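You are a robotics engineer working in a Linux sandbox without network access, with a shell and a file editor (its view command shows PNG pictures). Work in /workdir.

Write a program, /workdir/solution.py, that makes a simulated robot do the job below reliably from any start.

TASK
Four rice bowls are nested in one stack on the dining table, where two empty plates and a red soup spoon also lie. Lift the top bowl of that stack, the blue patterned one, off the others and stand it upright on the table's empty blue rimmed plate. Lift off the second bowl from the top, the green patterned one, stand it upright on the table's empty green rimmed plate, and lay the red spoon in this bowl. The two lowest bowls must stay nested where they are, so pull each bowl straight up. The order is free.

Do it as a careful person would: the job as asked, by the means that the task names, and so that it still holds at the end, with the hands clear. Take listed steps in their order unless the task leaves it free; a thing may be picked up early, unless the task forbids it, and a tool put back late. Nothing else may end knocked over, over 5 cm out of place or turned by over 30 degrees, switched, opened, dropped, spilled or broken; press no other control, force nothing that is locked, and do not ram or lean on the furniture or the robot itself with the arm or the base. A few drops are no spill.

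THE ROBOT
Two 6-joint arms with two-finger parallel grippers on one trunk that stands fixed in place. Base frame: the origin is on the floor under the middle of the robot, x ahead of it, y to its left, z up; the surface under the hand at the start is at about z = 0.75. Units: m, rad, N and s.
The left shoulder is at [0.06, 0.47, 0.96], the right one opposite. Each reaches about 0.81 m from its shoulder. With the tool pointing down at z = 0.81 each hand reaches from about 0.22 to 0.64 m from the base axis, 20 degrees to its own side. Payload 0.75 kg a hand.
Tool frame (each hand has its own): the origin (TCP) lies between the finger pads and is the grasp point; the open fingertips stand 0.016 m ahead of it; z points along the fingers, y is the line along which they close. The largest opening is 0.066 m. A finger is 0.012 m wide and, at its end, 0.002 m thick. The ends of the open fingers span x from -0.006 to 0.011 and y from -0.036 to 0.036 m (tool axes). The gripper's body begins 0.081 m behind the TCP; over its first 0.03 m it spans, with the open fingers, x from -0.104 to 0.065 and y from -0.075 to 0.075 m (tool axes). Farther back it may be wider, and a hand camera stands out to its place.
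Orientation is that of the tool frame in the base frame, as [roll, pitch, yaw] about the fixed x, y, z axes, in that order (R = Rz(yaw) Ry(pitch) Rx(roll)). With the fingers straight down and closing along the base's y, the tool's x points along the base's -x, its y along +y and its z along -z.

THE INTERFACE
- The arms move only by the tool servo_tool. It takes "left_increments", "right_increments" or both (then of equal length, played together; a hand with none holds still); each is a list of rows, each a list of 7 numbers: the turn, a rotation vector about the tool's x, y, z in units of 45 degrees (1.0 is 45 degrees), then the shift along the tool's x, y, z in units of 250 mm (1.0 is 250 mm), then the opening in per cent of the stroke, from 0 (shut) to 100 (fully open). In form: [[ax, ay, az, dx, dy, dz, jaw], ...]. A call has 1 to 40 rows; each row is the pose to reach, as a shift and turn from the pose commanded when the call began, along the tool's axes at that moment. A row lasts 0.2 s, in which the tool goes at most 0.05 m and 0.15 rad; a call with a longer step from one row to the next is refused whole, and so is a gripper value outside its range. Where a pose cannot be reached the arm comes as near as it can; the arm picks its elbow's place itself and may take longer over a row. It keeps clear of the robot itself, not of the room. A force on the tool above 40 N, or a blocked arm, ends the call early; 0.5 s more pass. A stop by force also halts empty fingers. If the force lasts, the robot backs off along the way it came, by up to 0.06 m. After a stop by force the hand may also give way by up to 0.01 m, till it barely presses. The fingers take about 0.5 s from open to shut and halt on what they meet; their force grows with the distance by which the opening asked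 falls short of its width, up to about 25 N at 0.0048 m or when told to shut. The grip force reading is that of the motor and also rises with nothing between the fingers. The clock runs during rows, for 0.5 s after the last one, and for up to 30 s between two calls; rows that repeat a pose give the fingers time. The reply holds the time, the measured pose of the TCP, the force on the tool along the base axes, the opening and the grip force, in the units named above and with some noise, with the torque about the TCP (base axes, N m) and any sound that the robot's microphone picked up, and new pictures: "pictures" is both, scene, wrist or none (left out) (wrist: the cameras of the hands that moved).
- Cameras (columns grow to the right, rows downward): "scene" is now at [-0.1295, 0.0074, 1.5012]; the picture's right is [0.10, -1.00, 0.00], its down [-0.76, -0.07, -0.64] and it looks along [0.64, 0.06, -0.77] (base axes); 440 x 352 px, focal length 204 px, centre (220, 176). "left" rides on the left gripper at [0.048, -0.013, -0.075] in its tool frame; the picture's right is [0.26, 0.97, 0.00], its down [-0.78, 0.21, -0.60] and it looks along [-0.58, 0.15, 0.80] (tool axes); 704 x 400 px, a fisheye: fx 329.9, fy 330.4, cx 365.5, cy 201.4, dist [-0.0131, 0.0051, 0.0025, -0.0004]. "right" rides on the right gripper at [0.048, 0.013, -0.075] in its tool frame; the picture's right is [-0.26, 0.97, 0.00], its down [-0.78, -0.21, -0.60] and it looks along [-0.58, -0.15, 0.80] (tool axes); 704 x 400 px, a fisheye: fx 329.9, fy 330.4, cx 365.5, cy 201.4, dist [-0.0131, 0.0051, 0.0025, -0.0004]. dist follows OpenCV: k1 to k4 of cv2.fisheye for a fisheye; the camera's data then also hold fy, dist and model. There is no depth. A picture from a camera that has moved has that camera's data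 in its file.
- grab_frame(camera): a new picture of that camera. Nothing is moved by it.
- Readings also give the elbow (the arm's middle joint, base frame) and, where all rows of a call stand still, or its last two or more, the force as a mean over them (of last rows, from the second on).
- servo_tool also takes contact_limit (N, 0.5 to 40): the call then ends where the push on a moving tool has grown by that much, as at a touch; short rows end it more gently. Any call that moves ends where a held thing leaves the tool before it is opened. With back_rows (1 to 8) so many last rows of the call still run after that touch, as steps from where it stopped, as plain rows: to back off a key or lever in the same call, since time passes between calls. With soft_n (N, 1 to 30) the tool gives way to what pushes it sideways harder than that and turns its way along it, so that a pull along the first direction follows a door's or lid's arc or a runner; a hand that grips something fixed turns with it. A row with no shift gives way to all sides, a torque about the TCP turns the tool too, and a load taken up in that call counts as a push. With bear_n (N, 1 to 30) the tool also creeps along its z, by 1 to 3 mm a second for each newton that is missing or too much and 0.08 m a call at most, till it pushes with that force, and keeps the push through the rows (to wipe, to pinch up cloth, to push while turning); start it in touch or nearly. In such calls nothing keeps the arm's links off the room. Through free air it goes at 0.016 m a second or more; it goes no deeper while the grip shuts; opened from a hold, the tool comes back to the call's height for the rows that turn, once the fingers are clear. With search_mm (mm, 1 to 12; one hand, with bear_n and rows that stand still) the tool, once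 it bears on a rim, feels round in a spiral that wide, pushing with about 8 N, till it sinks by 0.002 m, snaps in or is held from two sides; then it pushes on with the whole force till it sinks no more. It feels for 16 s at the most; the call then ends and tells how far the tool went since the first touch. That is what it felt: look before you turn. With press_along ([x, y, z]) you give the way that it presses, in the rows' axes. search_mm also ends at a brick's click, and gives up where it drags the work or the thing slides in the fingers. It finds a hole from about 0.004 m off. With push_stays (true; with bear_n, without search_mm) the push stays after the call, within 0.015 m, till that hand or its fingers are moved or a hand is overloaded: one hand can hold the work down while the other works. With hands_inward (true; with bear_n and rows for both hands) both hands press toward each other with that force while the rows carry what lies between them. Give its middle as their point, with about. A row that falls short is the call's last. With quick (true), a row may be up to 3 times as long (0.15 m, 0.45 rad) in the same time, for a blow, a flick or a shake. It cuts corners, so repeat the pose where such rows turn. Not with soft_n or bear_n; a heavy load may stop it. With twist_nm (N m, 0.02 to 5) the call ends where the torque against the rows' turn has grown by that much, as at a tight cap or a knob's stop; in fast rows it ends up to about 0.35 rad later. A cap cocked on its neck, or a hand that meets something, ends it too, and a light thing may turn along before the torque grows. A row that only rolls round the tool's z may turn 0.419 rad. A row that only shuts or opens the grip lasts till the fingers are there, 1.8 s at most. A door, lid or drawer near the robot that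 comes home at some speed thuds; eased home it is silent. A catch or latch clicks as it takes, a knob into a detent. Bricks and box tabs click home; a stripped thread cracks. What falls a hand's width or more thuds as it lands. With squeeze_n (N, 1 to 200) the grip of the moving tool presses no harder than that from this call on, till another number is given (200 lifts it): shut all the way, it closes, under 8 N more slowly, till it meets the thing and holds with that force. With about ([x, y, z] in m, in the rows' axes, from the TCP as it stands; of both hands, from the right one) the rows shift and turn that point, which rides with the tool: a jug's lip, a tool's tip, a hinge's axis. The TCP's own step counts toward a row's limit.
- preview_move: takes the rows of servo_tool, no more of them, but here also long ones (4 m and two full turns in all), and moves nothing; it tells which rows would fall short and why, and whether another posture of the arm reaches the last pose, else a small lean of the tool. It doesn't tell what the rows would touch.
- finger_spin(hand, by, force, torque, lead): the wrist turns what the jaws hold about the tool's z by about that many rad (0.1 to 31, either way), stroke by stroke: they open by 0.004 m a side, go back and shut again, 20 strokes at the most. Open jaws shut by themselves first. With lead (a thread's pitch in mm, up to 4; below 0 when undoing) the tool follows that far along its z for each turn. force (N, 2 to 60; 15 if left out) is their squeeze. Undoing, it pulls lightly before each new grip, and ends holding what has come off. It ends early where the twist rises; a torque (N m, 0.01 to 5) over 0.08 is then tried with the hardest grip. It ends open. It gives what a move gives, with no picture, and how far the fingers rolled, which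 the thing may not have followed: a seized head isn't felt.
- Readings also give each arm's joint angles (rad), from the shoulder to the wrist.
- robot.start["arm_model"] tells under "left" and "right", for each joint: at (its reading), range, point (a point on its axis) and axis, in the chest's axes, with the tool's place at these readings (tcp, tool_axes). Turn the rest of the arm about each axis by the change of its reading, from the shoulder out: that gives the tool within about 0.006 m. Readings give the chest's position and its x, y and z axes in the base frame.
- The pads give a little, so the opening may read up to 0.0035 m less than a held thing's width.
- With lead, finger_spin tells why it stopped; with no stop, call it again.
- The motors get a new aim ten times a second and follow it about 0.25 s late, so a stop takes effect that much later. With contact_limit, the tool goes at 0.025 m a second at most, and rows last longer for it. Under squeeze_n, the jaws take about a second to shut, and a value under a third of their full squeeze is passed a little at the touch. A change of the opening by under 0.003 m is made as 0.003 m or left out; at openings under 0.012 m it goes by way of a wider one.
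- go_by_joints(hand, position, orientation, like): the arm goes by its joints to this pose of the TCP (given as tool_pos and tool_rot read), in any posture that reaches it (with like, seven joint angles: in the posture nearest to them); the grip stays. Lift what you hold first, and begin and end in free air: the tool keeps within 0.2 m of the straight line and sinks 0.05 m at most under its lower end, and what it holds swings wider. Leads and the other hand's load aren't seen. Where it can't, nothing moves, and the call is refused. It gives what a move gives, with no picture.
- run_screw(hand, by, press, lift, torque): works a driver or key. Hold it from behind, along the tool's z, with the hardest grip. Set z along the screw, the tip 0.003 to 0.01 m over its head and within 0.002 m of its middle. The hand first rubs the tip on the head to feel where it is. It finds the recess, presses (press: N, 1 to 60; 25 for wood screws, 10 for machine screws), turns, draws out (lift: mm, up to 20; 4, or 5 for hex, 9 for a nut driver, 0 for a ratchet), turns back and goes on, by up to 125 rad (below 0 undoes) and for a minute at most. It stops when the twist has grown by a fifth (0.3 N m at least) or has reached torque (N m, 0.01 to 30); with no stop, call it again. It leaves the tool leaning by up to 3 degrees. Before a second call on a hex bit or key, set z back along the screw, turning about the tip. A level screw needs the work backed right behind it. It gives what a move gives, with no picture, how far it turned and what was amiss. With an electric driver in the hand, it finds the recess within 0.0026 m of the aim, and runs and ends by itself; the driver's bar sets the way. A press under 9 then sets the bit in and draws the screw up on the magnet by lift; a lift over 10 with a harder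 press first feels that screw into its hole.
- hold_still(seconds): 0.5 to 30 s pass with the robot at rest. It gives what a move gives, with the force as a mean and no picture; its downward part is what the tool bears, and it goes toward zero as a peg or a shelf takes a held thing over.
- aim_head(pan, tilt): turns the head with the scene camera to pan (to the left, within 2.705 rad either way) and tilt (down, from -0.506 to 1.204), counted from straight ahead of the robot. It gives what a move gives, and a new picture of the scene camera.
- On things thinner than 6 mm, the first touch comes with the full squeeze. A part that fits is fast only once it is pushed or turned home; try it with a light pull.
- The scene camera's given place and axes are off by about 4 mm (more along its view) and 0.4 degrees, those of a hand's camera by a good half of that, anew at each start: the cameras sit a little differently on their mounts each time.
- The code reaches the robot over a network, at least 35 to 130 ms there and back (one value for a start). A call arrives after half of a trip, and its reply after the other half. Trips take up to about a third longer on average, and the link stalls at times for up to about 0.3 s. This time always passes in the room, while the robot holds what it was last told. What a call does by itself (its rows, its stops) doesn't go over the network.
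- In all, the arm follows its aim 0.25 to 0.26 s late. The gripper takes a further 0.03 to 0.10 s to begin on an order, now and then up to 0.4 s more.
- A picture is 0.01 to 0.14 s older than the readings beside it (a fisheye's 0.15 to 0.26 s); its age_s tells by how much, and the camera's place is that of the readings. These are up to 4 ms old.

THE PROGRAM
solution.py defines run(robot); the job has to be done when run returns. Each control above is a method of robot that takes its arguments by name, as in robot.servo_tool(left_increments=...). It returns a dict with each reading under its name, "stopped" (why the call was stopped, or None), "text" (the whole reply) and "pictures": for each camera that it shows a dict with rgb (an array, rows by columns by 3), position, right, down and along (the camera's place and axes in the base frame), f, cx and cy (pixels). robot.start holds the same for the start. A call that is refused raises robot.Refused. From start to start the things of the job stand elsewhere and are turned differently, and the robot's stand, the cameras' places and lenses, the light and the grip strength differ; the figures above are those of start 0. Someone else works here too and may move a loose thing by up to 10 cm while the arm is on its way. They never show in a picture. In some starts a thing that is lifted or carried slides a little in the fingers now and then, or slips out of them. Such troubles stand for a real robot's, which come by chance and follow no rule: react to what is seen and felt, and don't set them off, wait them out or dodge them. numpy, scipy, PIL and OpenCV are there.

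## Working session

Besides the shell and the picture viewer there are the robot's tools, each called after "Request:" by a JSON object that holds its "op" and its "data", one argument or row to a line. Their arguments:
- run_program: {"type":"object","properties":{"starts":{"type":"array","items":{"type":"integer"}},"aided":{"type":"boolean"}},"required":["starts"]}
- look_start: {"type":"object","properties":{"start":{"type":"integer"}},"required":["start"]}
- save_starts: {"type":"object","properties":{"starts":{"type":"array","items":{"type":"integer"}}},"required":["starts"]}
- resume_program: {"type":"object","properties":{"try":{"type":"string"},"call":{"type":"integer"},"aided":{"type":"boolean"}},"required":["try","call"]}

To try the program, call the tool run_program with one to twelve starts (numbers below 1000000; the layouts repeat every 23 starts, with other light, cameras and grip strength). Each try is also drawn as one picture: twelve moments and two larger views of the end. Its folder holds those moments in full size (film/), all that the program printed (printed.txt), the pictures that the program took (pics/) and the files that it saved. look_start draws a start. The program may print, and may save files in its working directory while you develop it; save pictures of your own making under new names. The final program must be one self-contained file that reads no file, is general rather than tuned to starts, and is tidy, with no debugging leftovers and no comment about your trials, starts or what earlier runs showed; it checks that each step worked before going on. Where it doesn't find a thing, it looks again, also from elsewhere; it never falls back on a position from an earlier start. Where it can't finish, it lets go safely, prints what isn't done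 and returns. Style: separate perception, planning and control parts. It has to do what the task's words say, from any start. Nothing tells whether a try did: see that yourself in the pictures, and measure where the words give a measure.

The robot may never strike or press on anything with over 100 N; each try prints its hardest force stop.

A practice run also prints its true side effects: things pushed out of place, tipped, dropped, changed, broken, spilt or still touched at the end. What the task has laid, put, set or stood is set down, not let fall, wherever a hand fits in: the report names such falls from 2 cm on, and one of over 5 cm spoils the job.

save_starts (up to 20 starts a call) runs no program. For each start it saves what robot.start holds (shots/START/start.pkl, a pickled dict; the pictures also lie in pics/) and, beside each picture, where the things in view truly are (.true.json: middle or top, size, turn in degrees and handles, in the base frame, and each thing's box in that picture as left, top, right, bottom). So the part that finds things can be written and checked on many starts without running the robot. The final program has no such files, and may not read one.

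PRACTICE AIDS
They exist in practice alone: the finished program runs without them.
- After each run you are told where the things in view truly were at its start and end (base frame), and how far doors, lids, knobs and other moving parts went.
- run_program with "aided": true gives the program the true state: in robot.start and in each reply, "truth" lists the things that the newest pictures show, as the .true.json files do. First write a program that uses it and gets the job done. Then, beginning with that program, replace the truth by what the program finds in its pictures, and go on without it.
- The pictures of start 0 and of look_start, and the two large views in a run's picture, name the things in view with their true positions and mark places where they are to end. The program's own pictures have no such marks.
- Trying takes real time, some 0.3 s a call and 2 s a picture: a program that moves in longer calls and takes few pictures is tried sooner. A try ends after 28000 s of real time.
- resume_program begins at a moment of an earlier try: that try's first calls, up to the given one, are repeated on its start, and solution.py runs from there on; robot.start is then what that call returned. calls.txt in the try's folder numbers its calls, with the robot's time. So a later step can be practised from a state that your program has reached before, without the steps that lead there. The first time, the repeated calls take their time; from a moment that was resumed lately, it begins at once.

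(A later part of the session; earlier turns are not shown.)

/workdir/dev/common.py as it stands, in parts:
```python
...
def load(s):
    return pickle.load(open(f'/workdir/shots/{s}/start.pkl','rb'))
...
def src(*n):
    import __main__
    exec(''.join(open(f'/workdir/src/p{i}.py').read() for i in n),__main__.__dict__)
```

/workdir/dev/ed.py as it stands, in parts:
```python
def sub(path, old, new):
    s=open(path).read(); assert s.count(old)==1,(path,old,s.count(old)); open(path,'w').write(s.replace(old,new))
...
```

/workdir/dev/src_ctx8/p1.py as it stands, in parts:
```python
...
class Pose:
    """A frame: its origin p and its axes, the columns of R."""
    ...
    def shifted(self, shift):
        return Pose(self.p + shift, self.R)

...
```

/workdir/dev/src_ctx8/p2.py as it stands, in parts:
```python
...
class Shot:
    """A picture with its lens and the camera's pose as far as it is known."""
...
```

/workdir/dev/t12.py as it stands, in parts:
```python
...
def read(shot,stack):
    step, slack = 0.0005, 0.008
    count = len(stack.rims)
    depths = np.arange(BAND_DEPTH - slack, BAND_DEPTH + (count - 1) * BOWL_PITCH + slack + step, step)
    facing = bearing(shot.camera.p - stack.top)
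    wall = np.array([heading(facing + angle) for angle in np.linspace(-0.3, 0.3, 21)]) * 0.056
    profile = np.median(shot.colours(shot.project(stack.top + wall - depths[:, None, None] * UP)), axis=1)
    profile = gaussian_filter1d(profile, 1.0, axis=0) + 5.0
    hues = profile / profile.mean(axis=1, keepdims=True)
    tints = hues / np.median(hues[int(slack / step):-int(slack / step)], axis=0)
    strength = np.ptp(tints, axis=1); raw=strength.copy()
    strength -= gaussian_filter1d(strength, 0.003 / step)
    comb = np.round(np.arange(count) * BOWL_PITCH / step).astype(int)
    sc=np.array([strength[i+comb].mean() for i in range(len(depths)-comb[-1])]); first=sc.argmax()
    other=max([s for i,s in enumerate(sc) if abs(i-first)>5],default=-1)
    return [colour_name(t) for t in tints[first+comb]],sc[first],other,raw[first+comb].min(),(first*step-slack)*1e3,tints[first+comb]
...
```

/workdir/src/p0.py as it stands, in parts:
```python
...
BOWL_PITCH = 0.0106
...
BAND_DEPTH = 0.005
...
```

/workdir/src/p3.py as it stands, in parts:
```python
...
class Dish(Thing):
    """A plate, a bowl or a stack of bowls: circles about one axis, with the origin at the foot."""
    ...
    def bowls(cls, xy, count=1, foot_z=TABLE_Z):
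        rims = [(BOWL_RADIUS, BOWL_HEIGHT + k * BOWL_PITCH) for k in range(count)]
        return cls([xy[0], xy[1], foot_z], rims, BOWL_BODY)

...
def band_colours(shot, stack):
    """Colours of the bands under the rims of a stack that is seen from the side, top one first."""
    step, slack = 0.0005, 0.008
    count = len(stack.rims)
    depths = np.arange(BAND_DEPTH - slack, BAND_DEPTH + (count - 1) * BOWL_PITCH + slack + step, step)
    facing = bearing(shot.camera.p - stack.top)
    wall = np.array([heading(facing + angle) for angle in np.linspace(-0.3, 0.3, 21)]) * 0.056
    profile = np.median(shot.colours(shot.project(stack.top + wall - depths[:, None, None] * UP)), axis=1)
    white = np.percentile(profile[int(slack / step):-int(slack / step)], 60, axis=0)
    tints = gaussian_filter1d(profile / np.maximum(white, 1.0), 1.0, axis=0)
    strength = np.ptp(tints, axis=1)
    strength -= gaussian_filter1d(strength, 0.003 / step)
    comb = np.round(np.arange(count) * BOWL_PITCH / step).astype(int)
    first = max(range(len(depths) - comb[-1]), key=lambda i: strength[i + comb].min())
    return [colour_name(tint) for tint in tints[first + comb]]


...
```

```bash
cd /workdir && cat src/p7.py
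```

```text
# ======================================================================================
# Control: looking, taking and setting down
# ======================================================================================

ONE_WALL = 0.0045  # jaws that stay wider than this may hold two bowls' walls


class Workplace:
    """The robot at the table: what it knows of the things, and the skills that handle them."""

    def __init__(self, robot):
        self.robot = robot
        self.left, self.right = Arm(robot, "left"), Arm(robot, "right")
        self.dishes, self.stoves, self.stack, self.spoon = [], [], None, None

    def other(self, arm):
        return self.left if arm is self.right else self.right

    # ---- looking ----

    def prepare(self):
        """Takes both hands out of the head's view and calibrates their cameras."""
        for arm in (self.left, self.right):
            quality = arm.calibrate_camera(self.robot.start["pictures"][arm.side])
            self.park(arm)
            if quality < 0.75:
                arm.calibrate_camera()

    def park(self, arm):
        if level_distance(arm.pose.p, park_pose(arm).p) > 0.03:
            arm.rise(TRAVEL_Z)
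            arm.move(park_pose(arm))

    def scene_shots(self):
        """Pictures from the head, each with another aim."""
        for pan, tilt in ((0.0, 0.9), (0.25, 1.05), (-0.25, 0.8)):
            yield Shot(self.robot.aim_head(pan=pan, tilt=tilt)["pictures"]["scene"]).hide_robot()

    def look(self, arm):
        """Corrects the arm's errors and the dishes' places by a new picture of the hand's camera."""
        shot, screens = arm.shot(), []
        if isinstance(arm.load, Dish):
            screens.append(arm.load.at(arm.pose @ arm.load.pose))
        elif isinstance(arm.load, Spoon):
            self.watch_spoon(arm, shot)
        reaches = NEAR_REACHES if arm.oriented else WIDE_REACHES
        seen = follow_dishes(shot, self.dishes, arm.camera_at, reaches, screens)
        before = arm.pose  #D
        if any(map(seen.shows, self.dishes)):
            arm.learn(seen)
            shot.camera = arm.pose @ arm.seat
        note('look', arm.side, d=before.twist_to(arm.pose), sup=[(seen.support[d], seen.expected[d]) for d in self.dishes], pos=[d.top for d in self.dishes], offset=arm.offset, doubt=arm.doubt, ok=True, shot=(shot.camera.p, shot.camera.R), hand=(arm.pose.p, arm.pose.R), dishes=[(d.pose.p, d.pose.R, d.rims) for d in self.dishes + screens])  #D
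        return shot, seen

    @staticmethod
    def watch_spoon(arm, shot):
        """Checks that the held spoon sits in the fingers as it did, and leaves it out of the picture."""
        moved = spoon_in_hand(shot, arm.pose, arm.load, arm.opening)
        note('in hand', moved is not None, q=spoon_in_hand.q)  #D
        if moved is not None:
            arm.load = moved
            raise Slide("the spoon has moved in the fingers")
        shot.hide(shot.redness > 20)

    def look_for(self, arm, dish, may_hide=False):
        """A new picture if it shows the dish, or, with may_hide, could not have shown it."""
        shot, seen = self.look(arm)
        return shot if not dish.rims or seen.vouches(dish) or (may_hide and seen.allows(dish)) else None

    def look_for_spoon(self, arm):
        """Tells whether a new picture shows the spoon on the table, and notes where it lies."""
        shot, _ = self.look(arm)
        screens = [dish for dish in self.dishes if dish.body]
        found = find_spoon(shot, arm.camera_at, screens, self.spoon)
        before = arm.pose  #D
        if found:
            self.spoon, seen = found
            arm.learn(seen)
        note('spoon', q=find_spoon.all, kind=type(self.spoon).__name__[0] if found else None, p=self.spoon.pose.p if found else 0, yaw=round(np.degrees(bearing(self.spoon.pose.R[:, 0]))) if found else 0, err=arm.pose.p - before.p)  #D
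        return found is not None

    def search(self, arm, dish):
        """Looks for a dish that is not where it was: from higher up, then from the head."""
        note('search')  #D
        arm.rise(TRAVEL_Z + 0.03)
        if self.look_for(arm, dish):
            return
        for shot in self.scene_shots():
            if follow_dishes(shot, self.dishes, lambda _: shot.camera, SCENE_REACHES).vouches(dish):
                return
            self.park(arm)
        raise Failure("a dish is no longer to be seen")

    def approach(self, arm, dish, goal, heights, jaw=None, may_hide=False):
        """Comes down over goal(), which follows the dish, and looks from each of these heights.

        Begins anew from the top wherever the dish turns out to be elsewhere. Returns the last picture.
        """
        def waypoint(stage):
            pose = goal().shifted(heights[stage] * UP)
            return pose if stage else eased(arm, pose)

        self.park(self.other(arm))
        for _ in range(5):
            for stage in range(len(heights)):
                arm.move(waypoint(stage), step=0.012 if stage else 0.024, jaw=jaw)
                shot = self.look_for(arm, dish, may_hide or stage > 0)
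                if not shot:
                    self.search(arm, dish)
                    break
                if level_distance(arm.pose.p, waypoint(stage).p) > (0.01 if stage else 0.03):
                    arm.rise(waypoint(0).p[2])
                    break
            else:
                return shot
        raise Failure("the hand does not get over the dish")

    def let_go(self, arm):
        """Frees the hand; what it still holds goes back to the place where it was taken."""
        if arm.load is not None:
            rest = arm.taken_at
            if isinstance(arm.load, Spoon):  # it may hang lower than it did
                corners = (rest @ arm.load.pose).to_outer(np.vstack(arm.load.parts()))
                rest = rest.shifted(max(TABLE_Z - corners[:, 2].min(), 0.0) * UP)
            with contextlib.suppress(Slip):
                arm.rise(TRAVEL_Z - 0.03)
                arm.move(eased(arm, rest.shifted((TRAVEL_Z - 0.03 - rest.p[2]) * UP)))
                with contextlib.suppress(Blocked):
                    arm.lower(rest)
        if arm.jaw < RIM_OPENING:
            arm.release(RIM_OPENING)
        arm.rise(min(arm.pose.p[2] + 0.06, TRAVEL_Z), step=0.012)

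    def withdraw(self):
        """Takes both hands away, empty, as far as that can be done."""
        for arm, step in itertools.product((self.left, self.right), (self.let_go, self.park)):
            try:
                step(arm)
            except Failure as failure:
                print(f"While withdrawing: {failure}.")

    # ---- bowls ----

    def pinch_rim(self, arm, stack):
        """Shuts the fingers on the wall of the top bowl, and of that one alone."""
        def goal():
            return rim_pinch(stack, side, arm.sign, depth)

        side, depth = PINCH_BEARING * arm.sign, PINCH_DEPTH
        for attempt in range(7):
            self.approach(arm, stack, goal, (0.09, 0.04, 0.016), jaw=RIM_OPENING)
            arm.move(goal().shifted(0.004 * UP), step=0.004, steady=True)
            if not self.look_for(arm, stack):
                continue
            for _ in range(3):  # the joints stick and then slide on, so each step is aimed short
                arm.move(goal().shifted(0.3 * (arm.pose.p[2] - goal().p[2]) * UP), step=0.002, steady=True)
                error = arm.pose.p - goal().p
                if error[2] < 0.0015:
                    break
            note('pinch', err=error)  #D
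            if -0.0025 < error[2] < 0.002 and np.linalg.norm(error[:2]) < 0.004:
                arm.set_jaw(0.012)
                arm.set_jaw(0.0)
                note('shut', err=arm.pose.p - goal().p, opening=arm.opening)  #D
                if arm.EMPTY < arm.opening < ONE_WALL:
                    return
                depth += 0.001 if arm.opening < arm.EMPTY else -0.0007
                side += 0.3 * arm.sign * (attempt % 2)
                arm.set_jaw(RIM_OPENING)
            arm.rise(arm.pose.p[2] + 0.03, step=0.012)
        raise Failure("the fingers do not get hold of one bowl's rim")

    def recount(self, stack, change):
        """Notes one bowl more or fewer in this stack; without any, it is only a place."""
        if not stack.rims:
            self.dishes.append(stack)
        stack.rims = Dish.bowls((0, 0), len(stack.rims) + change).rims
        if not stack.rims:
            self.dishes.remove(stack)

    def lift_bowl(self, arm, stack):
        """Takes the top bowl and begins to pull it straight up."""
        self.pinch_rim(arm, stack)
        pose = stack.pose @ Pose((len(stack.rims) - 1) * BOWL_PITCH * UP)
        arm.take(Dish.bowls((0, 0)).at(arm.pose.inverse() @ pose))
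        self.recount(stack, -1)
        arm.move(arm.pose.shifted(0.02 * UP), step=0.004)

    def set_bowl(self, arm, base):
        """Carries the held bowl low to this plate or bowl and lets go there; returns the bowls it tops."""
        def goal():
            return setting_pose(arm.load.pose, base, upright)

        for _ in range(5):
            plan = plan_carrying(arm, base, self.dishes)
            if plan is None:
                raise Failure("the hand does not reach the bowl's place")
            upright, way = plan
            note('carry', yaw=round(np.degrees(bearing(upright[:, 0]))))  #D
            arm.move(way[0], *way)
            if not self.look_for(arm, base, may_hide=True):
                self.search(arm, base)
            elif level_distance(arm.pose.p, goal().p) < 0.015:
                break
        else:
            raise Failure("the bowl does not get over its place")
        arm.move(goal().shifted(0.012 * UP), step=0.012)
        arm.move(goal().shifted(-0.001 * UP), step=0.003, steady=True)
        note('set', err=arm.pose.p - goal().p)  #D
        arm.shot()  #D
        arm.release(0.012)
        arm.set_jaw(RIM_OPENING)
        arm.rise(arm.pose.p[2] + 0.05, step=0.012)
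        bowls = base
        if not base.body:
            bowls = Dish.bowls(seat_on(base), 0, seat_on(base)[2])
            bowls.under = base
        self.recount(bowls, +1)
        return bowls

    def rests_on(self, arm, bowls, base):
        """Whether the top one of these bowls is seen upright and fully seated in its place on the base."""
        self.park(self.other(arm))
        arm.rise(bowls.top[2] + 0.06)
        for height in (0.09, 0.07, 0.12):
            arm.move(eased(arm, slanting_view(arm, bowls).shifted(height * UP)), jaw=MAX_OPENING)
            seen = self.look(arm)[1]
            note('rests', sup=(seen.support[bowls], seen.expected[bowls]), err=bowls.top - base.top)  #D
            if seen.shows_well(bowls):
                return level_distance(bowls.top, seat_on(base)) < 0.018
        return False

    def move_bowl(self, arm, stack, base, lost=False):
        """Moves the stack's top bowl onto the base, also if it slips; returns the bowls that it tops."""
        for _ in range(7):
            try:
                if lost:
                    self.retrieve_bowl(arm, stack.pose.p, base.pose.p)
                else:
                    self.lift_bowl(arm, stack)
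                bowls = self.set_bowl(arm, base)
                if self.rests_on(arm, bowls, base):
                    break
                self.recount(bowls, -1)
            except Slip as slip:
                print(f"Trouble: {slip}; the bowl is looked for and taken again.")
            lost = True
        else:
            raise Failure("the bowl does not get onto its place")
        if lost and stack is not bowls and len(stack.rims) == 1 and not self.rests_on(arm, stack, stack):
            print("Trouble: the bowl that was left behind is not seen upright; it is stood in its place again.")
            self.recount(stack, -1)
            self.move_bowl(arm, stack, stack, lost=True)
        return bowls

    # ---- a bowl that has fallen ----

    def look_at_plates(self, arm, *strays):
        """Corrects the arm by the plates and these stray bowls; a stray one may hide the other bowls."""
        shot = arm.shot()
        things = [dish for dish in self.dishes if not dish.body] + list(strays)
        seen = Sighting(shot, things, arm.camera_at, NEAR_REACHES,
                        screens=[dish for dish in self.dishes if dish.body])
        before = arm.pose  #D
        change = np.linalg.norm(arm.camera_at(seen.camera_error).p - shot.camera.p)
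        if any(map(seen.shows, things)) and change < 0.012:  # a larger one mistakes a bowl for a plate
            arm.learn(seen)
            shot.camera = arm.pose @ arm.seat
            for bowl in filter(seen.shows, strays):
                bowl.pose = seen.pose[bowl]
        note('survey', arm.side, d=before.twist_to(arm.pose), sup=[(seen.support[d], seen.expected[d]) for d in things], shot=(shot.camera.p, shot.camera.R))  #D
        return shot

    def survey(self, last, near):
        """Pictures of this place from several sides, by both hands; this one looks last."""
        shots = []
        for arm in (last, self.other(last)):
            arm.set_jaw(RIM_OPENING)
        for arm in (self.other(last), last):
            self.park(self.other(arm))
            for view in survey_views(arm, near):
                arm.rise(TRAVEL_Z)
                arm.move(view, jaw=MAX_OPENING)
                shots.append(self.look_at_plates(arm))
        return shots

    def retrieve_bowl(self, arm, start, end):
        """Finds the bowl that was lost between these places and takes it, however it lies.

        If only the other hand reaches its wall, that hand first puts it on the stack.
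        """
        helper = self.other(arm)
        for part in (0.5, 1.0, 0.0, 0.6):
            place = start + part * (end - start)
            bowl = find_fallen_bowl(self.survey(arm, place), place, self.dishes)
            if bowl is None:
                continue
            stack = nested_in(bowl, self.dishes)
            note('fallen', p=bowl.top, tilt=round(np.degrees(bowl.tilt)), nested=stack is not None)  #D
            if stack is not None:
                self.recount(stack, +1)
            elif self.lift_loose_bowl(arm, bowl):
                return
            elif bowl.tilt > 0.2 and self.lift_loose_bowl(helper, bowl):
                stack = self.set_bowl(helper, self.stack)
            if stack is not None:
                self.lift_bowl(arm, stack)
                return
        raise Failure("the bowl that slipped is not found or not got hold of")

    def lift_loose_bowl(self, arm, bowl):
        """Takes a bowl that lies anyhow and turns it upright in the air; False if it is out of reach."""
        plan = plan_loose_pinch(arm, bowl, self.dishes + self.stoves)
        if plan is None:
            return False
        hand, held, way = plan
        grasp = bowl.pose.inverse() @ hand
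        self.park(self.other(arm))
        for distance, step in ((0.07, 0.024), (0.035, 0.012)):
            arm.move(backed_off(hand, distance), step=step, jaw=LOOSE_OPENING)
            self.look_at_plates(arm, bowl)
            hand = bowl.pose @ grasp
        arm.settle(hand, 0.006, 0.003)
        for opening in (0.03, 0.012, 0.0):
            arm.set_jaw(opening)
        note('loose shut', arm=arm.side, err=hand.to_inner(arm.pose.p), opening=arm.opening, off=round(np.degrees(np.linalg.norm(rotvec_of((grasp @ held).R)))))  #D
        if not arm.EMPTY < arm.opening < 2 * ONE_WALL:
            arm.set_jaw(LOOSE_OPENING)
            arm.move(backed_off(hand, 0.06), step=0.012)
            raise Slip("the fingers missed the bowl's wall")
        arm.take(bowl.at(held.shifted(-hand.to_inner(arm.pose.p) * [1.0, 0.0, 1.0])))
        arm.move(arm.pose.shifted(0.015 * UP), step=0.004)
        arm.move(*way, step=0.018)
        return True

    # ---- the spoon ----

    def search_spoon(self, first):
        """Looks for the spoon from where this hand is, and then from several sides with either hand."""
        if self.look_for_spoon(first):
            return
        middle = np.mean([dish.top for dish in self.dishes], axis=0)
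        for aside, arm in itertools.product((0.08, 0.0, 0.18), (self.other(first), first)):
            self.park(self.other(arm))
            for view in survey_views(arm, middle + [0.04, aside * arm.sign, 0.0]):
                arm.rise(TRAVEL_Z)
                arm.move(view, jaw=MAX_OPENING)
                if self.look_for_spoon(arm):
                    return
        raise Failure("the red spoon is not to be seen")

    def take_spoon(self, arm, hand, held):
        """Takes the spoon by this planned grasp; tells whether it was still there and is held."""
        grasp = self.spoon.pose.inverse() @ hand
        self.park(self.other(arm))
        arm.rise(TRAVEL_Z - 0.04)
        for distance, step, slack, jaw in ((0.14, 0.024, 0.022, 0.05), (0.07, 0.014, 0.014, 0.04),
                                           (0.03, 0.01, 0.01, SPOON_OPENING)):
            before = self.spoon.pose
            arm.move(backed_off(before @ grasp, distance), step=step, jaw=jaw)
            found = self.look_for_spoon(arm)
            change = before.twist_to(self.spoon.pose)
            if not found or np.linalg.norm(change[:3]) > slack or abs(change[5]) > 0.2:
                arm.move(backed_off(arm.pose, 0.14 - distance))
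                return False
        hand = self.spoon.pose @ grasp
        arm.move(backed_off(hand, 0.012), step=0.005, steady=True)
        arm.settle(hand, 0.004, 0.003)
        note('spoon at', err=hand.to_inner(arm.pose.p))  #D
        arm.set_jaw(0.02)
        arm.set_jaw(0.0)
        note('spoon shut', err=hand.to_inner(arm.pose.p), opening=arm.opening)  #D
        if arm.opening > arm.EMPTY:
            arm.take(held)
        else:
            arm.set_jaw(SPOON_OPENING)
        arm.move(backed_off(arm.pose, 0.03), step=0.008)
        arm.move(backed_off(hand, 0.1))
        return arm.load is not None

    def lay_spoon(self, arm, bowl):
        """Brings the held spoon head down into the bowl and lets go of it just over its rest."""
        def goal():
            return Pose(bowl.top + offset, hand.R)

        for _ in range(6):
            try:
                self.watch_spoon(arm, arm.shot())
                hand = plan_laying(arm, arm.pose, arm.load, bowl, self.dishes + self.stoves)
                if hand is None:
                    raise Failure("the spoon cannot be brought to the bowl")
                offset = hand.p - bowl.top
                arm.rise(hand.p[2] + 0.09)
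                self.approach(arm, bowl, goal, (0.095, 0.04), may_hide=True)
                break
            except Slide as slide:
                print(f"Trouble: {slide}; its way into the bowl is planned anew.")
                arm.rise(bowl.top[2] + 0.11)
        else:
            raise Failure("the spoon does not stay put in the fingers")
        arm.lower(goal())
        note('lay', err=arm.pose.p - goal().p)  #D
        arm.shot()  #D
        arm.release(0.024)
        arm.move(backed_off(arm.pose, 0.03), step=0.01)
        arm.rise(bowl.top[2] + 0.08)

    def holds_spoon(self, arm, bowl):
        shot = self.approach(arm, bowl, lambda: slanting_view(arm, bowl), (0.12,), jaw=MAX_OPENING)
        note('red area', area=round(red_area_in(shot, bowl) * 1e6))  #D
        return red_area_in(shot, bowl) > 0.0003
```

```bash
cd /workdir && cat src/p8.py src/p6.py
```

```text
# ======================================================================================
# The job
# ======================================================================================

GOALS = {"blue": "the blue bowl upright on the blue rimmed plate",
         "green": "the green bowl upright on the green rimmed plate",
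         "spoon": "the red spoon in the green bowl",
         "cover": "the bowl that was lifted aside nested in the stack again"}


class Job:
    def __init__(self, robot):
        self.place = Workplace(robot)
        self.stack, self.plates, self.bowls = None, {}, {}
        self.to_do = {"blue", "green", "spoon"}

    def arm_for(self, dish):
        return self.place.left if dish.top[1] > self.stack.top[1] else self.place.right

    def find_dishes(self):
        """Finds the stack and the stove, and returns the plates round the stack."""
        for shot in self.place.scene_shots():
            stacks = find_dishes(shot, Dish.bowls((0, 0), BOWL_COUNT))
            plates = find_dishes(shot, Dish.plate((0, 0)), stacks[:1])
            if stacks:
                plates = [plate for plate in plates if level_distance(plate.top, stacks[0].top) < 0.36]
                if len(plates) >= 2:
                    self.stack = self.place.stack = stacks[0]
                    self.place.dishes = [self.stack] + plates
                    stove = find_stove(shot, self.place.dishes)
                    self.place.stoves = [stove] if stove else []
                    return plates
        raise Failure("the stack and the two plates are not to be seen")

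    def read_plates(self, plates):
        """Tells the plates apart by the colour of their rims."""
        for plate in sorted(plates, key=lambda plate: -plate.top[1]):
            arm, others = self.arm_for(plate), [dish for dish in self.place.dishes if dish is not plate]
            for height in (0.15, 0.12):
                shot = self.place.approach(arm, plate, lambda: top_view(arm, plate), (height,))
                colour = plate_colour(shot, plate, others)
                note('plate', colour)  #D
                if colour:
                    self.plates[colour] = plate
                    break
        if len(self.plates) < 2:
            raise Failure("there is no blue rimmed and green rimmed plate to be seen")

    def read_stack(self):
        """The bowls' colours from the top down, read from the side."""
        first = self.arm_for(self.plates["blue"])
        for arm in (first, self.place.other(first)):
            self.place.approach(arm, self.stack, lambda: side_view(arm, self.stack), (0.11,))
            arm.move(side_view(arm, self.stack), step=0.012)
            shot = arm.shot()
            colours = band_colours(shot, self.stack)
            note('bands', colours, shot=(shot.camera.p, shot.camera.R), top=self.stack.top)  #D
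            arm.rise(self.stack.top[2] + 0.08)
            if None not in colours and colours.count("blue") == colours.count("green") == 1:
                return colours
        raise Failure("the bowls' colours cannot be told")

    def serve(self, colour, stack):
        """Stands this stack's top bowl on the plate of this colour."""
        plate = self.plates[colour]
        self.to_do.add(colour)
        self.bowls[colour] = self.place.move_bowl(self.arm_for(plate), stack, plate)
        self.to_do.discard(colour)

    def put_spoon(self, bowl, arm):
        """Lays the spoon in this bowl, with the hand that reaches both best; looks first with this one."""
        place, barred = self.place, []
        for _ in range(6):
            place.search_spoon(arm)
            plans = [(plan_spoon_grasp(each, place.spoon, bowl, place.dishes, place.stoves, barred), each)
                     for each in (place.left, place.right)]
            plans = [(*plan, each) for plan, each in plans if plan]
            if not plans:
                raise Failure("no hand reaches both the spoon and the green bowl")
            _, hand, held, arm = min(plans, key=lambda plan: plan[0])
            note('plan', arm.side, cost=round(_, 2))  #D
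            try:
                if not place.take_spoon(arm, hand, held):
                    continue
                place.lay_spoon(arm, bowl)
            except (Slip, Blocked) as trouble:
                print(f"Trouble: {trouble}; the spoon is looked for again.")
                if isinstance(trouble, Blocked):
                    barred.append(hand)
                place.let_go(arm)
                arm.rise(bowl.top[2] + 0.08)
            if place.holds_spoon(arm, bowl):
                return
        raise Failure("the spoon does not get into the green bowl")

    def try_spoon(self, bowl, arm):
        """The bowls are still to be served if the spoon fails."""
        try:
            self.put_spoon(bowl, arm)
            self.to_do.discard("spoon")
        except Failure as failure:
            print(f"Spoon: {failure}.")
            for each in (self.place.left, self.place.right):
                self.place.let_go(each)
                self.place.park(each)

    def serve_green(self):
        """Lays the spoon in the green bowl, where it is open to both hands, and stands that on its plate."""
        server = self.arm_for(self.plates["green"])
        self.stack.handled_at = (PINCH_BEARING + 0.15) * server.sign
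        self.try_spoon(self.stack, self.place.other(server))
        self.serve("green", self.stack)
        if not self.place.holds_spoon(server, self.bowls["green"]):
            self.to_do.add("spoon")
            self.try_spoon(self.bowls["green"], server)

    def serve_past_cover(self):
        """Serves both bowls; the one between them waits in the blue one, close beside the stack."""
        place, plate = self.place, self.plates["blue"]
        holder = self.arm_for(plate)
        plate.beside = self.stack
        self.serve("blue", self.stack)
        self.to_do.add("cover")
        place.move_bowl(holder, self.stack, self.bowls["blue"])
        self.serve_green()
        place.move_bowl(holder, self.bowls["blue"], self.stack)
        self.to_do.discard("cover")
        plate.beside = None
        self.serve("blue", self.bowls["blue"])

    def do(self):
        self.place.prepare()
        self.read_plates(self.find_dishes())
        colours = self.read_stack()
        order = "from the top the bowls are " + ", ".join(colours)
        if colours[0] != "blue":
            raise Failure(order + ": the blue one is not on top")
        if colours[2] == "green" and MAY_LIFT_COVERING_BOWL:
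            print(f"Note: {order}; the {colours[1]} one is lifted aside and then nested in the lowest one.")
            self.serve_past_cover()
            return
        self.serve("blue", self.stack)
        if colours[1] != "green":
            raise Failure(order + ": the green one is among the two lowest, which must stay nested")
        self.serve_green()


def run(robot):
    job = Job(robot)
    try:
        job.do()
    except (Failure, robot.Refused) as failure:
        print(f"Stopped: {failure}.")
    job.place.withdraw()
    for goal in sorted(job.to_do):
        print(f"Not done: {GOALS[goal]}.")


# ======================================================================================
# Control: one arm
# ======================================================================================

class Failure(Exception):
    """A step cannot be done."""


class Slip(Failure):
    """The held thing has left the fingers."""


class Slide(Failure):
    """The held thing has moved in the fingers."""


class Blocked(Failure):
    """The hand has met something on its way."""


class Arm:
    """An arm that is commanded in true poses, making up for its friction and its reading errors."""

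    PLAY = np.array([2.0, 18.0, 9.0, 3.0, 5.0, 3.0]) * 1e-3  # how far each joint trails its aim
    EMPTY = 0.001  # shut jaws that are no wider than this hold nothing

    def __init__(self, robot, side):
        self.robot, self.side = robot, side
        self.sign = 1 if side == "left" else -1
        self.kinematics = Kinematics(robot.start, side)
        self.offset = np.zeros(6)  # true joint angles less the read ones
        self.doubt = np.diag(np.radians([1.0, 1.0, 1.2, 2.0, 2.0, 2.5]) ** 2)
        self.lead = np.zeros(6)
        self.jaw = MAX_OPENING
        self.load = None  # the held thing, with its pose in the tool frame
        self.taken_at = None  # the tool's pose when it took that thing
        self.oriented = False
        self._read(robot.start)
        self.aim = self.joints
        self.told_seat = self.reading.inverse() @ told_camera(robot.start["pictures"][side])
        self.seat = self.told_seat  # the camera's pose in the tool frame

    @property
    def pose(self):
        return self.kinematics.forward(self.joints + self.offset)

    def _read(self, reply):
        self.joints = np.array(reply[self.side + "_joint angles"])[self.kinematics.moving]
        self.opening = reply[self.side + "_opening"]
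        self.support = reply[self.side + "_wrist_force"][2]  # the upward force on the tool, friction included
        rotation = Rotation.from_euler("xyz", reply[self.side + "_tool_rot"]).as_matrix()
        self._read_tool(Pose(reply[self.side + "_tool_pos"], rotation))

    def _read_tool(self, tool):
        self.reading = tool
        joints = self.kinematics.inverse(tool, self.joints)
        self.joints = self.joints if joints is None else joints

    # ---- camera ----

    def _picture(self):
        """A new picture; its camera's told place is also the newest reading of the arm."""
        picture = self.robot.grab_frame(camera=self.side)["pictures"][self.side]
        self._read_tool(told_camera(picture) @ self.told_seat.inverse())
        return picture

    def calibrate_camera(self, picture=None):
        """Finds the camera's seat from the open fingers; tells how well their outline fitted."""
        picture = picture or self._picture()
        self.seat, quality = locate_hand_camera(picture, self.told_seat, self.opening)
        return quality

    def shot(self):
        picture = self._picture()
        return Shot(picture, self.pose @ self.seat).hide_robot()

    def camera_at(self, error):
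        offset = self.offset + np.linalg.cholesky(self.doubt) @ error
        return self.kinematics.forward(self.joints + offset) @ self.seat

    def learn(self, sighting):
        root = np.linalg.cholesky(self.doubt)
        self.offset = self.offset + root @ sighting.camera_error
        self.doubt = root @ sighting.camera_doubt @ root.T
        self.oriented = True

    def _forget(self, degrees):
        """The reading errors change with posture and load."""
        self.doubt = self.doubt + np.eye(6) * np.radians(degrees) ** 2

    # ---- motion ----

    def reaches(self, goal):
        """Whether the pose is well within reach, in the posture that the arm works in."""
        goal = goal.shifted(-0.008 * toward_shoulder(self, goal.p))
        base = -bearing(goal.p - self.kinematics.shoulder)
        roll = base + bearing(-goal.R[:, 0])
        joints = self.kinematics.inverse(goal, [self.sign * base, 0.5, 1.6, 0.0, 1.0, self.sign * roll])
        return joints is not None and joints[4] > 0.25 and abs(joints[5]) < 2.8

    def _line(self, joints, pose, twist, step, roll=0.0):
        """Joint angles along this twist from the pose, with a further roll of the tool, or None."""
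        angle = np.linalg.norm(twist[3:] + roll * pose.R[:, 2])
        line = []
        for part in np.linspace(0, 1, int(max(np.linalg.norm(twist[:3]), angle / 3.5) / step) + 2)[1:]:
            joints = self.kinematics.inverse(pose.nudged(part * twist) @ Pose(R=turn(part * roll * UP)), joints)
            if joints is None:
                return None
            line.append(joints)
        return line

    def trace(self, goals, step=0.024):
        """True joint angles along straight lines through the goals, or None if they are out of reach.

        A wide turn that would run into the wrist's stop is made the other way round.
        """
        path, pose = [self.joints + self.offset], self.pose
        for goal in goals:
            twist = pose.twist_to(goal)
            line = self._line(path[-1], pose, twist, step)
            if line is None and np.linalg.norm(twist[3:]) > 0.6:
                line = self._line(path[-1], pose, twist, step, 2 * np.pi * self.sign * np.sign(path[-1][5]))
            if line is None:
                return None
            path, pose = path + line, goal

    def move(self, *goals, step=0.024, jaw=None, steady=False):
        """Goes along straight lines through the goals, by this step in each row.

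        A joint that turns back is led by its play. With steady, the leads stay as they are, which
        is more exact for going on in the same direction.
        """
        path = self.trace(goals, step)
        if path is None:
            raise Failure(f"the {self.side} arm cannot reach {np.round(goals[-1].p, 2)}")
        sag = self.aim - self.joints - self.lead
        lead, aims = self.lead, [self.aim]
        for joints, change in zip(path[1:], np.diff(path, axis=0)):
            if not steady:
                lead = np.clip(lead + 10 * change, -self.PLAY, self.PLAY)
            aim = joints - self.offset + sag + lead
            aims += list(np.linspace(aims[-1], aim, self._rows_between(aims[-1], aim) + 1)[1:])
        self.jaw = self.jaw if jaw is None else jaw
        before = self.joints
        stopped = self._play(aims[1:] + aims[-1:])
        self._forget(0.1 + 0.6 * np.abs(self.joints - before).max())
        sliding = ((self.joints - before) * np.sign(lead) > 0.002) & (np.abs(lead) >= self.PLAY)
        remaining = np.clip(self.aim - sag - self.joints, -self.PLAY, self.PLAY)
        self.lead = remaining if stopped else np.where(sliding, lead, remaining)
        self._check(stopped)

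    def _rows_between(self, aim, following):
        twist = self.kinematics.forward(aim).twist_to(self.kinematics.forward(following))
        return int(max(np.linalg.norm(twist[:3]) / 0.04, np.linalg.norm(twist[3:]) / 0.12)) + 1

    def _play(self, aims):
        """Sends the aims as rows; returns why they were cut short, if they were."""
        for first in range(0, len(aims), 40):
            origin, rows = self.kinematics.forward(self.aim).inverse(), []
            for aim in aims[first:first + 40]:
                change = origin @ self.kinematics.forward(aim)
                row = [*rotvec_of(change.R) / (np.pi / 4), *change.p / 0.25, 100 * self.jaw / MAX_OPENING]
                rows.append([float(value) for value in row])
            try:
                reply = self.robot.servo_tool(**{self.side + "_increments": rows})
            except self.robot.Refused as refusal:
                raise Failure(f"the {self.side} arm refused a move: {refusal}") from refusal
            self._read(reply)
            self.aim = self.joints if reply["stopped"] else aim
            if reply["stopped"]:
                return reply["stopped"]
        return None

    def _check(self, stopped):
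        if self.load is not None and self.opening < self.EMPTY:
            self.load = None
            raise Slip(f"the {self.side} hand lost its hold")
        if stopped:
            raise Blocked(f"the {self.side} arm was stopped: {stopped}")

    def settle(self, goal, step, tolerance):
        """Goes on to the goal in the same direction, and again while it stays short of it."""
        for _ in range(3):
            self.move(goal, step=step, steady=True)
            if (goal.p - self.pose.p) @ goal.R[:, 2] < tolerance:
                return

    def lower(self, goal):
        """Goes down to the goal in stages, and no farther once something bears the hand."""
        for height in (0.018, 0.008, -0.001):
            self.move(goal.shifted(height * UP), step=0.005, steady=True)
            if self.pose.p[2] > goal.p[2] + height + 0.005 and self.support > 10.0:
                return

    def rise(self, z, step=0.024):
        """Up to this height, or as far toward it as the arm reaches."""
        for height in np.arange(z - self.pose.p[2], 0.003, -0.01):
            goal = eased(self, self.pose.shifted(height * UP))
            if self.trace([goal], step) is not None:
                return self.move(goal, step=step)

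    def set_jaw(self, opening):
        self.jaw = opening
        self._check(self._play([self.aim] * 3))

    def take(self, load):
        self.load, self.taken_at = load, self.pose
        self._forget(0.4)

    def release(self, opening):
        self.load = None
        self.set_jaw(opening)
        self._forget(0.4)
```

```bash
cd /workdir && python3 - <<'EOF'
exec(open('dev/ed.py').read())
sub('src/p3.py','''    step, slack = 0.0005, 0.008
    count = len(stack.rims)
    depths = np.arange(BAND_DEPTH - slack, BAND_DEPTH + (count - 1) * BOWL_PITCH + slack + step, step)
''','''    step, above, below = 0.0005, 0.008, 0.005  # the bands are sought this far from their expected place
    count = len(stack.rims)
    depths = np.arange(BAND_DEPTH - above, BAND_DEPTH + (count - 1) * BOWL_PITCH + below + step, step)
''')
sub('src/p3.py','''    white = np.percentile(profile[int(slack / step):-int(slack / step)], 60, axis=0)
    tints = gaussian_filter1d(profile / np.maximum(white, 1.0), 1.0, axis=0)
''','''    profile = gaussian_filter1d(profile, 1.0, axis=0) + 5.0
    hues = profile / profile.mean(axis=1, keepdims=True)
    tints = hues / np.median(hues[int(above / step):-int(below / step)], axis=0)
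''')
EOF
cat dev/ed.py; sed -n 274,291p src/p3.py
cd dev && cat > t13.py <<'EOF'
from common import *
import os
src(0,1,2,3)
B=pickle.load(open('bands.pkl','rb'))
import collections
for dz in (0,-.002,-.004,.001,.002,.003):
  bad=[]
  for name,pic,shot,top,old in B:
    pic=dict(pic); pic['rgb']=cv2.imdecode(pic['rgb'],1)
    p=Pose(*shot).shifted([0,0,dz])
    c=band_colours(Shot(pic,p),Dish.bowls(top,4))
    if c!=['blue','red','green','brown']: bad.append((name,c))
  print(dz,len(B),len(bad),bad[:6])
EOF
OMP_NUM_THREADS=1 python3 t13.py
```

```text
def sub(path, old, new):
    s=open(path).read(); assert s.count(old)==1,(path,old,s.count(old)); open(path,'w').write(s.replace(old,new))
def between(path, a, b, new):
    s=open(path).read(); i=s.index(a); j=s.index(b,i) if b else len(s); open(path,'w').write(s[:i]+new+s[j:])
def band_colours(shot, stack):
    """Colours of the bands under the rims of a stack that is seen from the side, top one first."""
    step, above, below = 0.0005, 0.008, 0.005  # the bands are sought this far from their expected place
    count = len(stack.rims)
    depths = np.arange(BAND_DEPTH - above, BAND_DEPTH + (count - 1) * BOWL_PITCH + below + step, step)
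    facing = bearing(shot.camera.p - stack.top)
    wall = np.array([heading(facing + angle) for angle in np.linspace(-0.3, 0.3, 21)]) * 0.056
    profile = np.median(shot.colours(shot.project(stack.top + wall - depths[:, None, None] * UP)), axis=1)
    profile = gaussian_filter1d(profile, 1.0, axis=0) + 5.0
    hues = profile / profile.mean(axis=1, keepdims=True)
    tints = hues / np.median(hues[int(above / step):-int(below / step)], axis=0)
    strength = np.ptp(tints, axis=1)
    strength -= gaussian_filter1d(strength, 0.003 / step)
    comb = np.round(np.arange(count) * BOWL_PITCH / step).astype(int)
    first = max(range(len(depths) - comb[-1]), key=lambda i: strength[i + comb].min())
    return [colour_name(tint) for tint in tints[first + comb]]


0 98 0 []
-0.002 98 0 []
-0.004 98 0 []
0.001 98 0 []
0.002 98 0 []
0.003 98 1 [('024_start14', ['red', 'green', 'brown', 'brown'])]
```

```bash
cd /workdir && cat src/p5.py
```

```text
# ======================================================================================
# Planning: views
# ======================================================================================

TRAVEL_Z = 0.95
EASY_REACH = 0.555  # from shoulder to wrist; a straighter arm reads its friction as a large force


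def park_pose(arm):
    return Pose([0.30, 0.35 * arm.sign, 1.03], np.diag([-1.0, 1.0, -1.0]))


def toward_shoulder(arm, point):
    return heading(bearing(arm.kinematics.shoulder - point))


def overreach(arm, hand):
    """By how much this pose stretches the arm beyond its easy reach."""
    return max(np.linalg.norm(hand.to_outer(arm.kinematics.wrist) - arm.kinematics.shoulder) - EASY_REACH, 0.0)


def eased(arm, hand):
    """A pose in free air, drawn toward the shoulder where it would stretch the arm far."""
    return hand.shifted(max(overreach(arm, hand) - 0.018, 0.0) * toward_shoulder(arm, hand.p))


def viewing_pose(arm, point, pitch, distance, rise):
    """A pose short of this point whose camera faces it from the side of the arm's shoulder."""
    outward = toward_shoulder(arm, point)
    z = -np.cos(pitch) * UP - np.sin(pitch) * outward
    x = np.cos(pitch) * outward - np.sin(pitch) * UP
    return Pose(point + distance * outward + rise * UP, np.column_stack([x, np.cross(z, x), z]))


def top_view(arm, dish):
    return viewing_pose(arm, dish.top, 0.0, 0.03, 0.0)


def slanting_view(arm, dish):
    """The pose from which a bowl's far rim stands out against the table, not against its plate."""
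    return viewing_pose(arm, dish.top, 0.0, 0.08, 0.0)


def side_view(arm, stack):
    """The pose from which the camera sees the bands under the stack's rims."""
    return viewing_pose(arm, stack.top, 0.38, 0.10, -0.03)


def survey_views(arm, place):
    """Poses that look down on this place from three sides, leaning as far as the reach demands."""
    point = np.array([place[0], place[1], TABLE_Z + 0.05])
    lean = np.append(np.zeros(3), np.cross(UP, toward_shoulder(arm, point)))
    for swing in (-0.75, 0.0, 0.75):
        upright = viewing_pose(arm, point, 0.0, 0.08, 0.18).nudged([0, 0, 0, 0, 0, swing], about=point)
        views = (upright.nudged(angle * lean, about=point) for angle in np.arange(0.0, 0.7, 0.05))
        view = next((view for view in views if not overreach(arm, view) and arm.reaches(view)), None)
        if view is not None:
            yield view.shifted(max(TRAVEL_Z - view.p[2], 0.0) * UP)


# ======================================================================================
# Planning: room for the hand
# ======================================================================================

# The underside of the hand in the tool frame: the rail, the two brackets and the fingers' roots.
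HAND_BODY = np.vstack([box_points((-0.022, 0.022), np.linspace(-0.075, 0.075, 7), -0.081),
                       box_points((0.04, 0.065), (-0.025, 0.0, 0.025), -0.068),
                       box_points((-0.06, -0.08, -0.104), (-0.035, 0.0, 0.035), -0.1),
                       box_points((-0.02, 0.02), (-0.045, 0.045), -0.05)])


def hand_points(opening):
    """The underside of the hand, and the outer faces of the fingers at this opening."""
    rows = ((0.0, 0.009, 0.002, FINGER_TIP), (-0.008, 0.013, 0.0095, -0.002), (-0.016, 0.016, 0.017, -0.02),
            (-0.018, 0.018, 0.023, -0.035))
    fingers = [box_points((back, front), (-opening / 2 - thick, opening / 2 + thick), z)
               for back, front, thick, z in rows]
    return np.vstack([HAND_BODY, *fingers])


def clearance(points, things):
    """How far these points stay from the dishes and the stove."""
    return min((thing.gap(points) for thing in things), default=np.inf)


def backed_off(hand, distance):
    return hand.shifted(-distance * hand.R[:, 2])


def cheapest(options, feasible):
    return next((option for option in sorted(options, key=lambda option: option[0]) if feasible(option)), None)


# ======================================================================================
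# Planning: bowls
# ======================================================================================

PINCH_BEARING = np.radians(112.5)  # each hand pinches on its own side, a little toward the robot
PINCH_LEAN = 0.29  # the fingers lie along the bowl's sloping wall
PINCH_DEPTH = 0.006  # of the fingertips under the rim; the next rim is BOWL_PITCH under it
PINCH_RADIUS = 0.0532
RIM_OPENING = 0.034
LOOSE_DEPTH = 0.015  # a fallen bowl's place is less sure, and it has no other rim close under its own
LOOSE_OPENING = 0.046
NARROW_GAP = 0.018  # between two rims; a bowl's foot cannot drop through it
PLATE_ROOM = 0.029  # how far from a plate's middle a bowl still stands level


def rim_pinch(bowl, side, sign, depth):
    """The pose that pinches the top bowl's wall at this bearing, with the tool's y outward or inward."""
    axis = bowl.pose.R[:, 2]
    outward = bowl.pose.R @ heading(side)
    z = -np.cos(PINCH_LEAN) * axis - np.sin(PINCH_LEAN) * outward
    y = (np.cos(PINCH_LEAN) * outward - np.sin(PINCH_LEAN) * axis) * sign
    rim = bowl.top + PINCH_RADIUS * outward
    return Pose(rim + (depth - FINGER_TIP) * z, np.column_stack([np.cross(y, z), y, z]))


def loose_pinches(arm, bowl, obstacles):
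    """Clear pinches on a fallen bowl, each with a cost and the bowl's pose in the hand.

    High on the rim is best. Fingers that lean a little off the wall turn the bowl into line.
    """
    usual = rim_pinch(bowl, PINCH_BEARING * arm.sign, arm.sign, LOOSE_DEPTH)
    points = hand_points(LOOSE_OPENING)
    for side, sign, off in itertools.product(np.arange(32) * np.pi / 16, (1, -1), (0.0, 0.17, 0.34)):
        aligned = rim_pinch(bowl, side, sign, LOOSE_DEPTH)
        hand = aligned @ Pose(R=turn([off * sign, 0.0, 0.0]))
        stretch, body = overreach(arm, backed_off(hand, 0.06)), hand.to_outer(points)
        clear = clearance(body, obstacles) > 0.003 and body[:, 2].min() > TABLE_Z + 0.03
        if clear and stretch < 0.03 and abs(hand.R[2, 0]) < 0.3:
            unusual = np.linalg.norm(usual.twist_to(hand)[3:])
            cost = 0.2 * unusual ** 2 + 8 * off ** 2 + 40 * stretch - 150 * hand.p[2]
            yield cost, hand, aligned.inverse() @ bowl.pose


def righting(hand, held, yaw):
    """The hand's way that lifts the held bowl clear and turns it upright about its middle."""
    bowl = hand.shifted(0.035 * UP) @ held
    twist, middle = bowl.twist_to(Pose(bowl.p, turn(yaw * UP))), bowl.to_outer(BOWL_HEIGHT / 2 * UP)
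    return [bowl.nudged(part * twist, about=middle) @ held.inverse() for part in np.linspace(0, 1, 7)]


def plan_loose_pinch(arm, bowl, obstacles):
    """The best pinch on a fallen bowl, the bowl's pose in the hand and the way to right it, or None."""
    for _, hand, held in sorted(loose_pinches(arm, bowl, obstacles), key=lambda option: option[0])[:24]:
        way_in = [backed_off(hand, 0.07), hand]
        for yaw in sorted(np.arange(-7, 8) * 0.4, key=abs) if all(map(arm.reaches, way_in)) else []:
            way = righting(hand, held, yaw)
            if (max(overreach(arm, pose) for pose in way) < 0.03 and overreach(arm, way[-1]) < 0.01
                    and arm.reaches(way[-1]) and arm.trace(way_in + way) is not None):
                return hand, held, way
    return None


def seat_on(dish):
    """Where the foot of a bowl rests on this plate or in this bowl."""
    seat = dish.pose.p + (len(dish.rims) * BOWL_PITCH if dish.body else PLATE_FLOOR) * UP
    if dish.beside is None:
        return seat
    way = dish.beside.pose.p - dish.pose.p
    return seat + np.clip(np.linalg.norm(way) - 2 * BOWL_RADIUS - NARROW_GAP, 0.0, PLATE_ROOM) * unit(way)


def setting_pose(held, base, upright):
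    """The hand's pose with the held bowl on the base; a deep pinch stays clear of the rim under it."""
    depth = BOWL_HEIGHT - held.to_inner([0.0, 0.0, FINGER_TIP])[2]
    short = 1.5 * max(depth - 0.008, 0.0) if base.body and base.rims else 0.0
    return Pose(seat_on(base) + short * UP, upright) @ held.inverse()


def low_path(start, end, dishes):
    """Poses of a bowl from over start to over end, as low as the dishes on the way allow.

    It goes higher over bowls, whose rims would catch its foot if it has sagged in the fingers.
    """
    def floor(dish, point):
        beside = max(level_distance(point, dish.top) - dish.radius - 0.035, 0.0)
        return dish.top[2] + (0.008 if dish.body else 0.0) - beside

    twist, path = start.twist_to(end), []
    count = int(max(np.linalg.norm(twist[:2]), np.linalg.norm(twist[3:]) / 3.5) / 0.02) + 2
    for part in np.linspace(0, 1, count):
        pose = start.nudged(part * twist)
        pose.p[2] = max(TABLE_Z + PLATE_HEIGHT, *(floor(dish, pose.p) for dish in dishes)) + 0.016
        path.append(pose)
    return path


def plan_carrying(arm, base, dishes):
    """The held bowl's turn over the base, as near its present one as may be, and the hand's way there."""
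    held = arm.load.pose
    start = arm.pose @ held

    def option(yaw):
        end = Pose(seat_on(base), turn((bearing(start.R[:, 0]) + yaw) * UP))
        way = [pose @ held.inverse() for pose in low_path(start, end, dishes)]
        return yaw ** 2 + 50 * max(overreach(arm, way[-1]) - 0.02, 0.0), end.R, way

    best = cheapest(map(option, np.arange(-8, 9) * 0.3),
                    lambda option: arm.reaches(option[2][-1]) and arm.trace(option[2]) is not None)
    return best and best[1:]


# ======================================================================================
# Planning: the spoon
# ======================================================================================

SPOON_OPENING = 0.032
SPOON_SLANT = 0.3  # jaws that close along a steeper line roll the flat handle over


def spoon_grasps(arm, spoon, dishes, stoves):
    """Clear poses of the hand on the spoon's handle, each with a cost and the spoon in the hand.

    A hand that closes a little askew turns the spoon into line.
    """
    grip = spoon.pose.to_outer(spoon.GRIP)
    outward = bearing(toward_shoulder(arm, grip))
    way_in = np.vstack([hand_points(SPOON_OPENING) - back * UP for back in (0.0, 0.015, 0.03, 0.05, 0.08, 0.11)])
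    for lean, swing, askew, flip in itertools.product(np.arange(0.1, 1.15, 0.1), np.arange(-4, 5) * 0.25,
                                                      (-0.5, -0.25, 0.0, 0.25, 0.5), (1, -1)):
        along = heading(bearing(spoon.pose.R[:, 0]) + askew)
        z = -np.cos(lean) * UP - np.sin(lean) * heading(outward + swing)
        y = flip * unit(np.cross(z, along))
        x = np.cross(y, z)
        if abs(y[2]) > SPOON_SLANT:
            continue
        depth = (max(spoon.GRIP[2] - 0.002, 0.007) - 0.009 * abs(y[2]) - 0.004 * abs(x[2])) / np.cos(lean)
        hand = Pose(grip + (depth - FINGER_TIP) * z - 0.004 * x, np.column_stack([x, y, z]))
        gaps = np.array([clearance(hand.to_outer(way_in), things) for things in (dishes, stoves)])
        if gaps.min() > -0.003:  # the shapes of hand, dishes and stove are all a little generous
            facing = np.arccos(np.clip(unit(x * [1, 1, 0]) @ heading(outward), -1, 1))
            cost = (lean ** 2 + 8 * y[2] ** 2 + 2 * askew ** 2 + 0.1 * facing ** 2
                    + np.sum((np.maximum(0.016 - gaps, 0.0) / 0.012) ** 2) + 400 * overreach(arm, hand) ** 2)
            aligned = turn(askew * UP) @ spoon.pose.R
            yield cost, hand, spoon.at(hand.inverse() @ Pose(grip - aligned @ spoon.GRIP, aligned))


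def spoon_layings(arm, start, held, bowl, obstacles):
    """Clear poses that hold the spoon just over its rest in the bowl, with their costs.

    The handle is kept away from the part of the rim by which the bowl is still to be lifted.
    The spoon may go in flatter if the hand needs the room, and steeper if it hangs from the fingers.
    """
    for steeper, penalty in ((0.0, 0.0), (-0.18, 0.54), (-0.3, 2.5), (0.35, 0.8), (0.7, 1.1), (1.05, 1.4)):
        dipped = turn([0.0, -steeper - held.DIP, 0.0])
        points = np.vstack(held.parts()) @ dipped.T
        heel = points[points[:, 2] < points[:, 2].min() + 0.001].mean(axis=0)
        rest = np.array([-0.014, 0.0, -0.042 - 0.084 * min(steeper, 0.0)])
        for yaw in np.arange(0, 2 * np.pi, np.pi / 12):
            if bowl.handled_at is not None and np.cos(yaw - bowl.handled_at) > np.cos(1.1):
                continue
            hand = Pose(bowl.top, turn(yaw * UP)) @ Pose(rest - heel, dipped) @ held.pose.inverse()
            body = hand.to_outer(HAND_BODY)
            gap = min(clearance(body, obstacles), body[:, 2].min() - TABLE_Z - 0.02)
            if gap > 0.004:
                swing = np.linalg.norm(start.twist_to(hand)[3:])
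                away = max(hand.R[:, 2] @ toward_shoulder(arm, bowl.top), 0.0)
                lean = max(np.arccos(-hand.R[2, 2]) - 0.6, 0.0)
                blind = max((hand @ arm.seat).R[2, 2] + 0.45, 0.0)  # the camera looks past the bowl
                tight = max(0.014 - gap, 0.0) / 0.006
                yield penalty + 0.15 * swing ** 2 + 2 * away + 4 * lean ** 2 + 8 * blind + tight ** 2, hand


def plan_laying(arm, start, held, bowl, obstacles):
    """The best pose that lays the held spoon in the bowl, or None."""
    best = cheapest(spoon_layings(arm, start, held, bowl, obstacles), lambda option: arm.reaches(option[1]))


def plan_spoon_grasp(arm, spoon, bowl, dishes, stoves, barred):
    """The best grasp, unlike the barred ones, from which this arm can lay the spoon in the bowl, or None."""
    def feasible(option):
        _, hand, held = option
        return (all(np.linalg.norm(hand.twist_to(other) * [10, 10, 10, 1, 1, 1]) > 0.35 for other in barred)
                and arm.reaches(hand) and arm.reaches(backed_off(hand, 0.1))
                and plan_laying(arm, hand, held, bowl, dishes + stoves) is not None)

    return cheapest(spoon_grasps(arm, spoon, dishes, stoves), feasible)
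```

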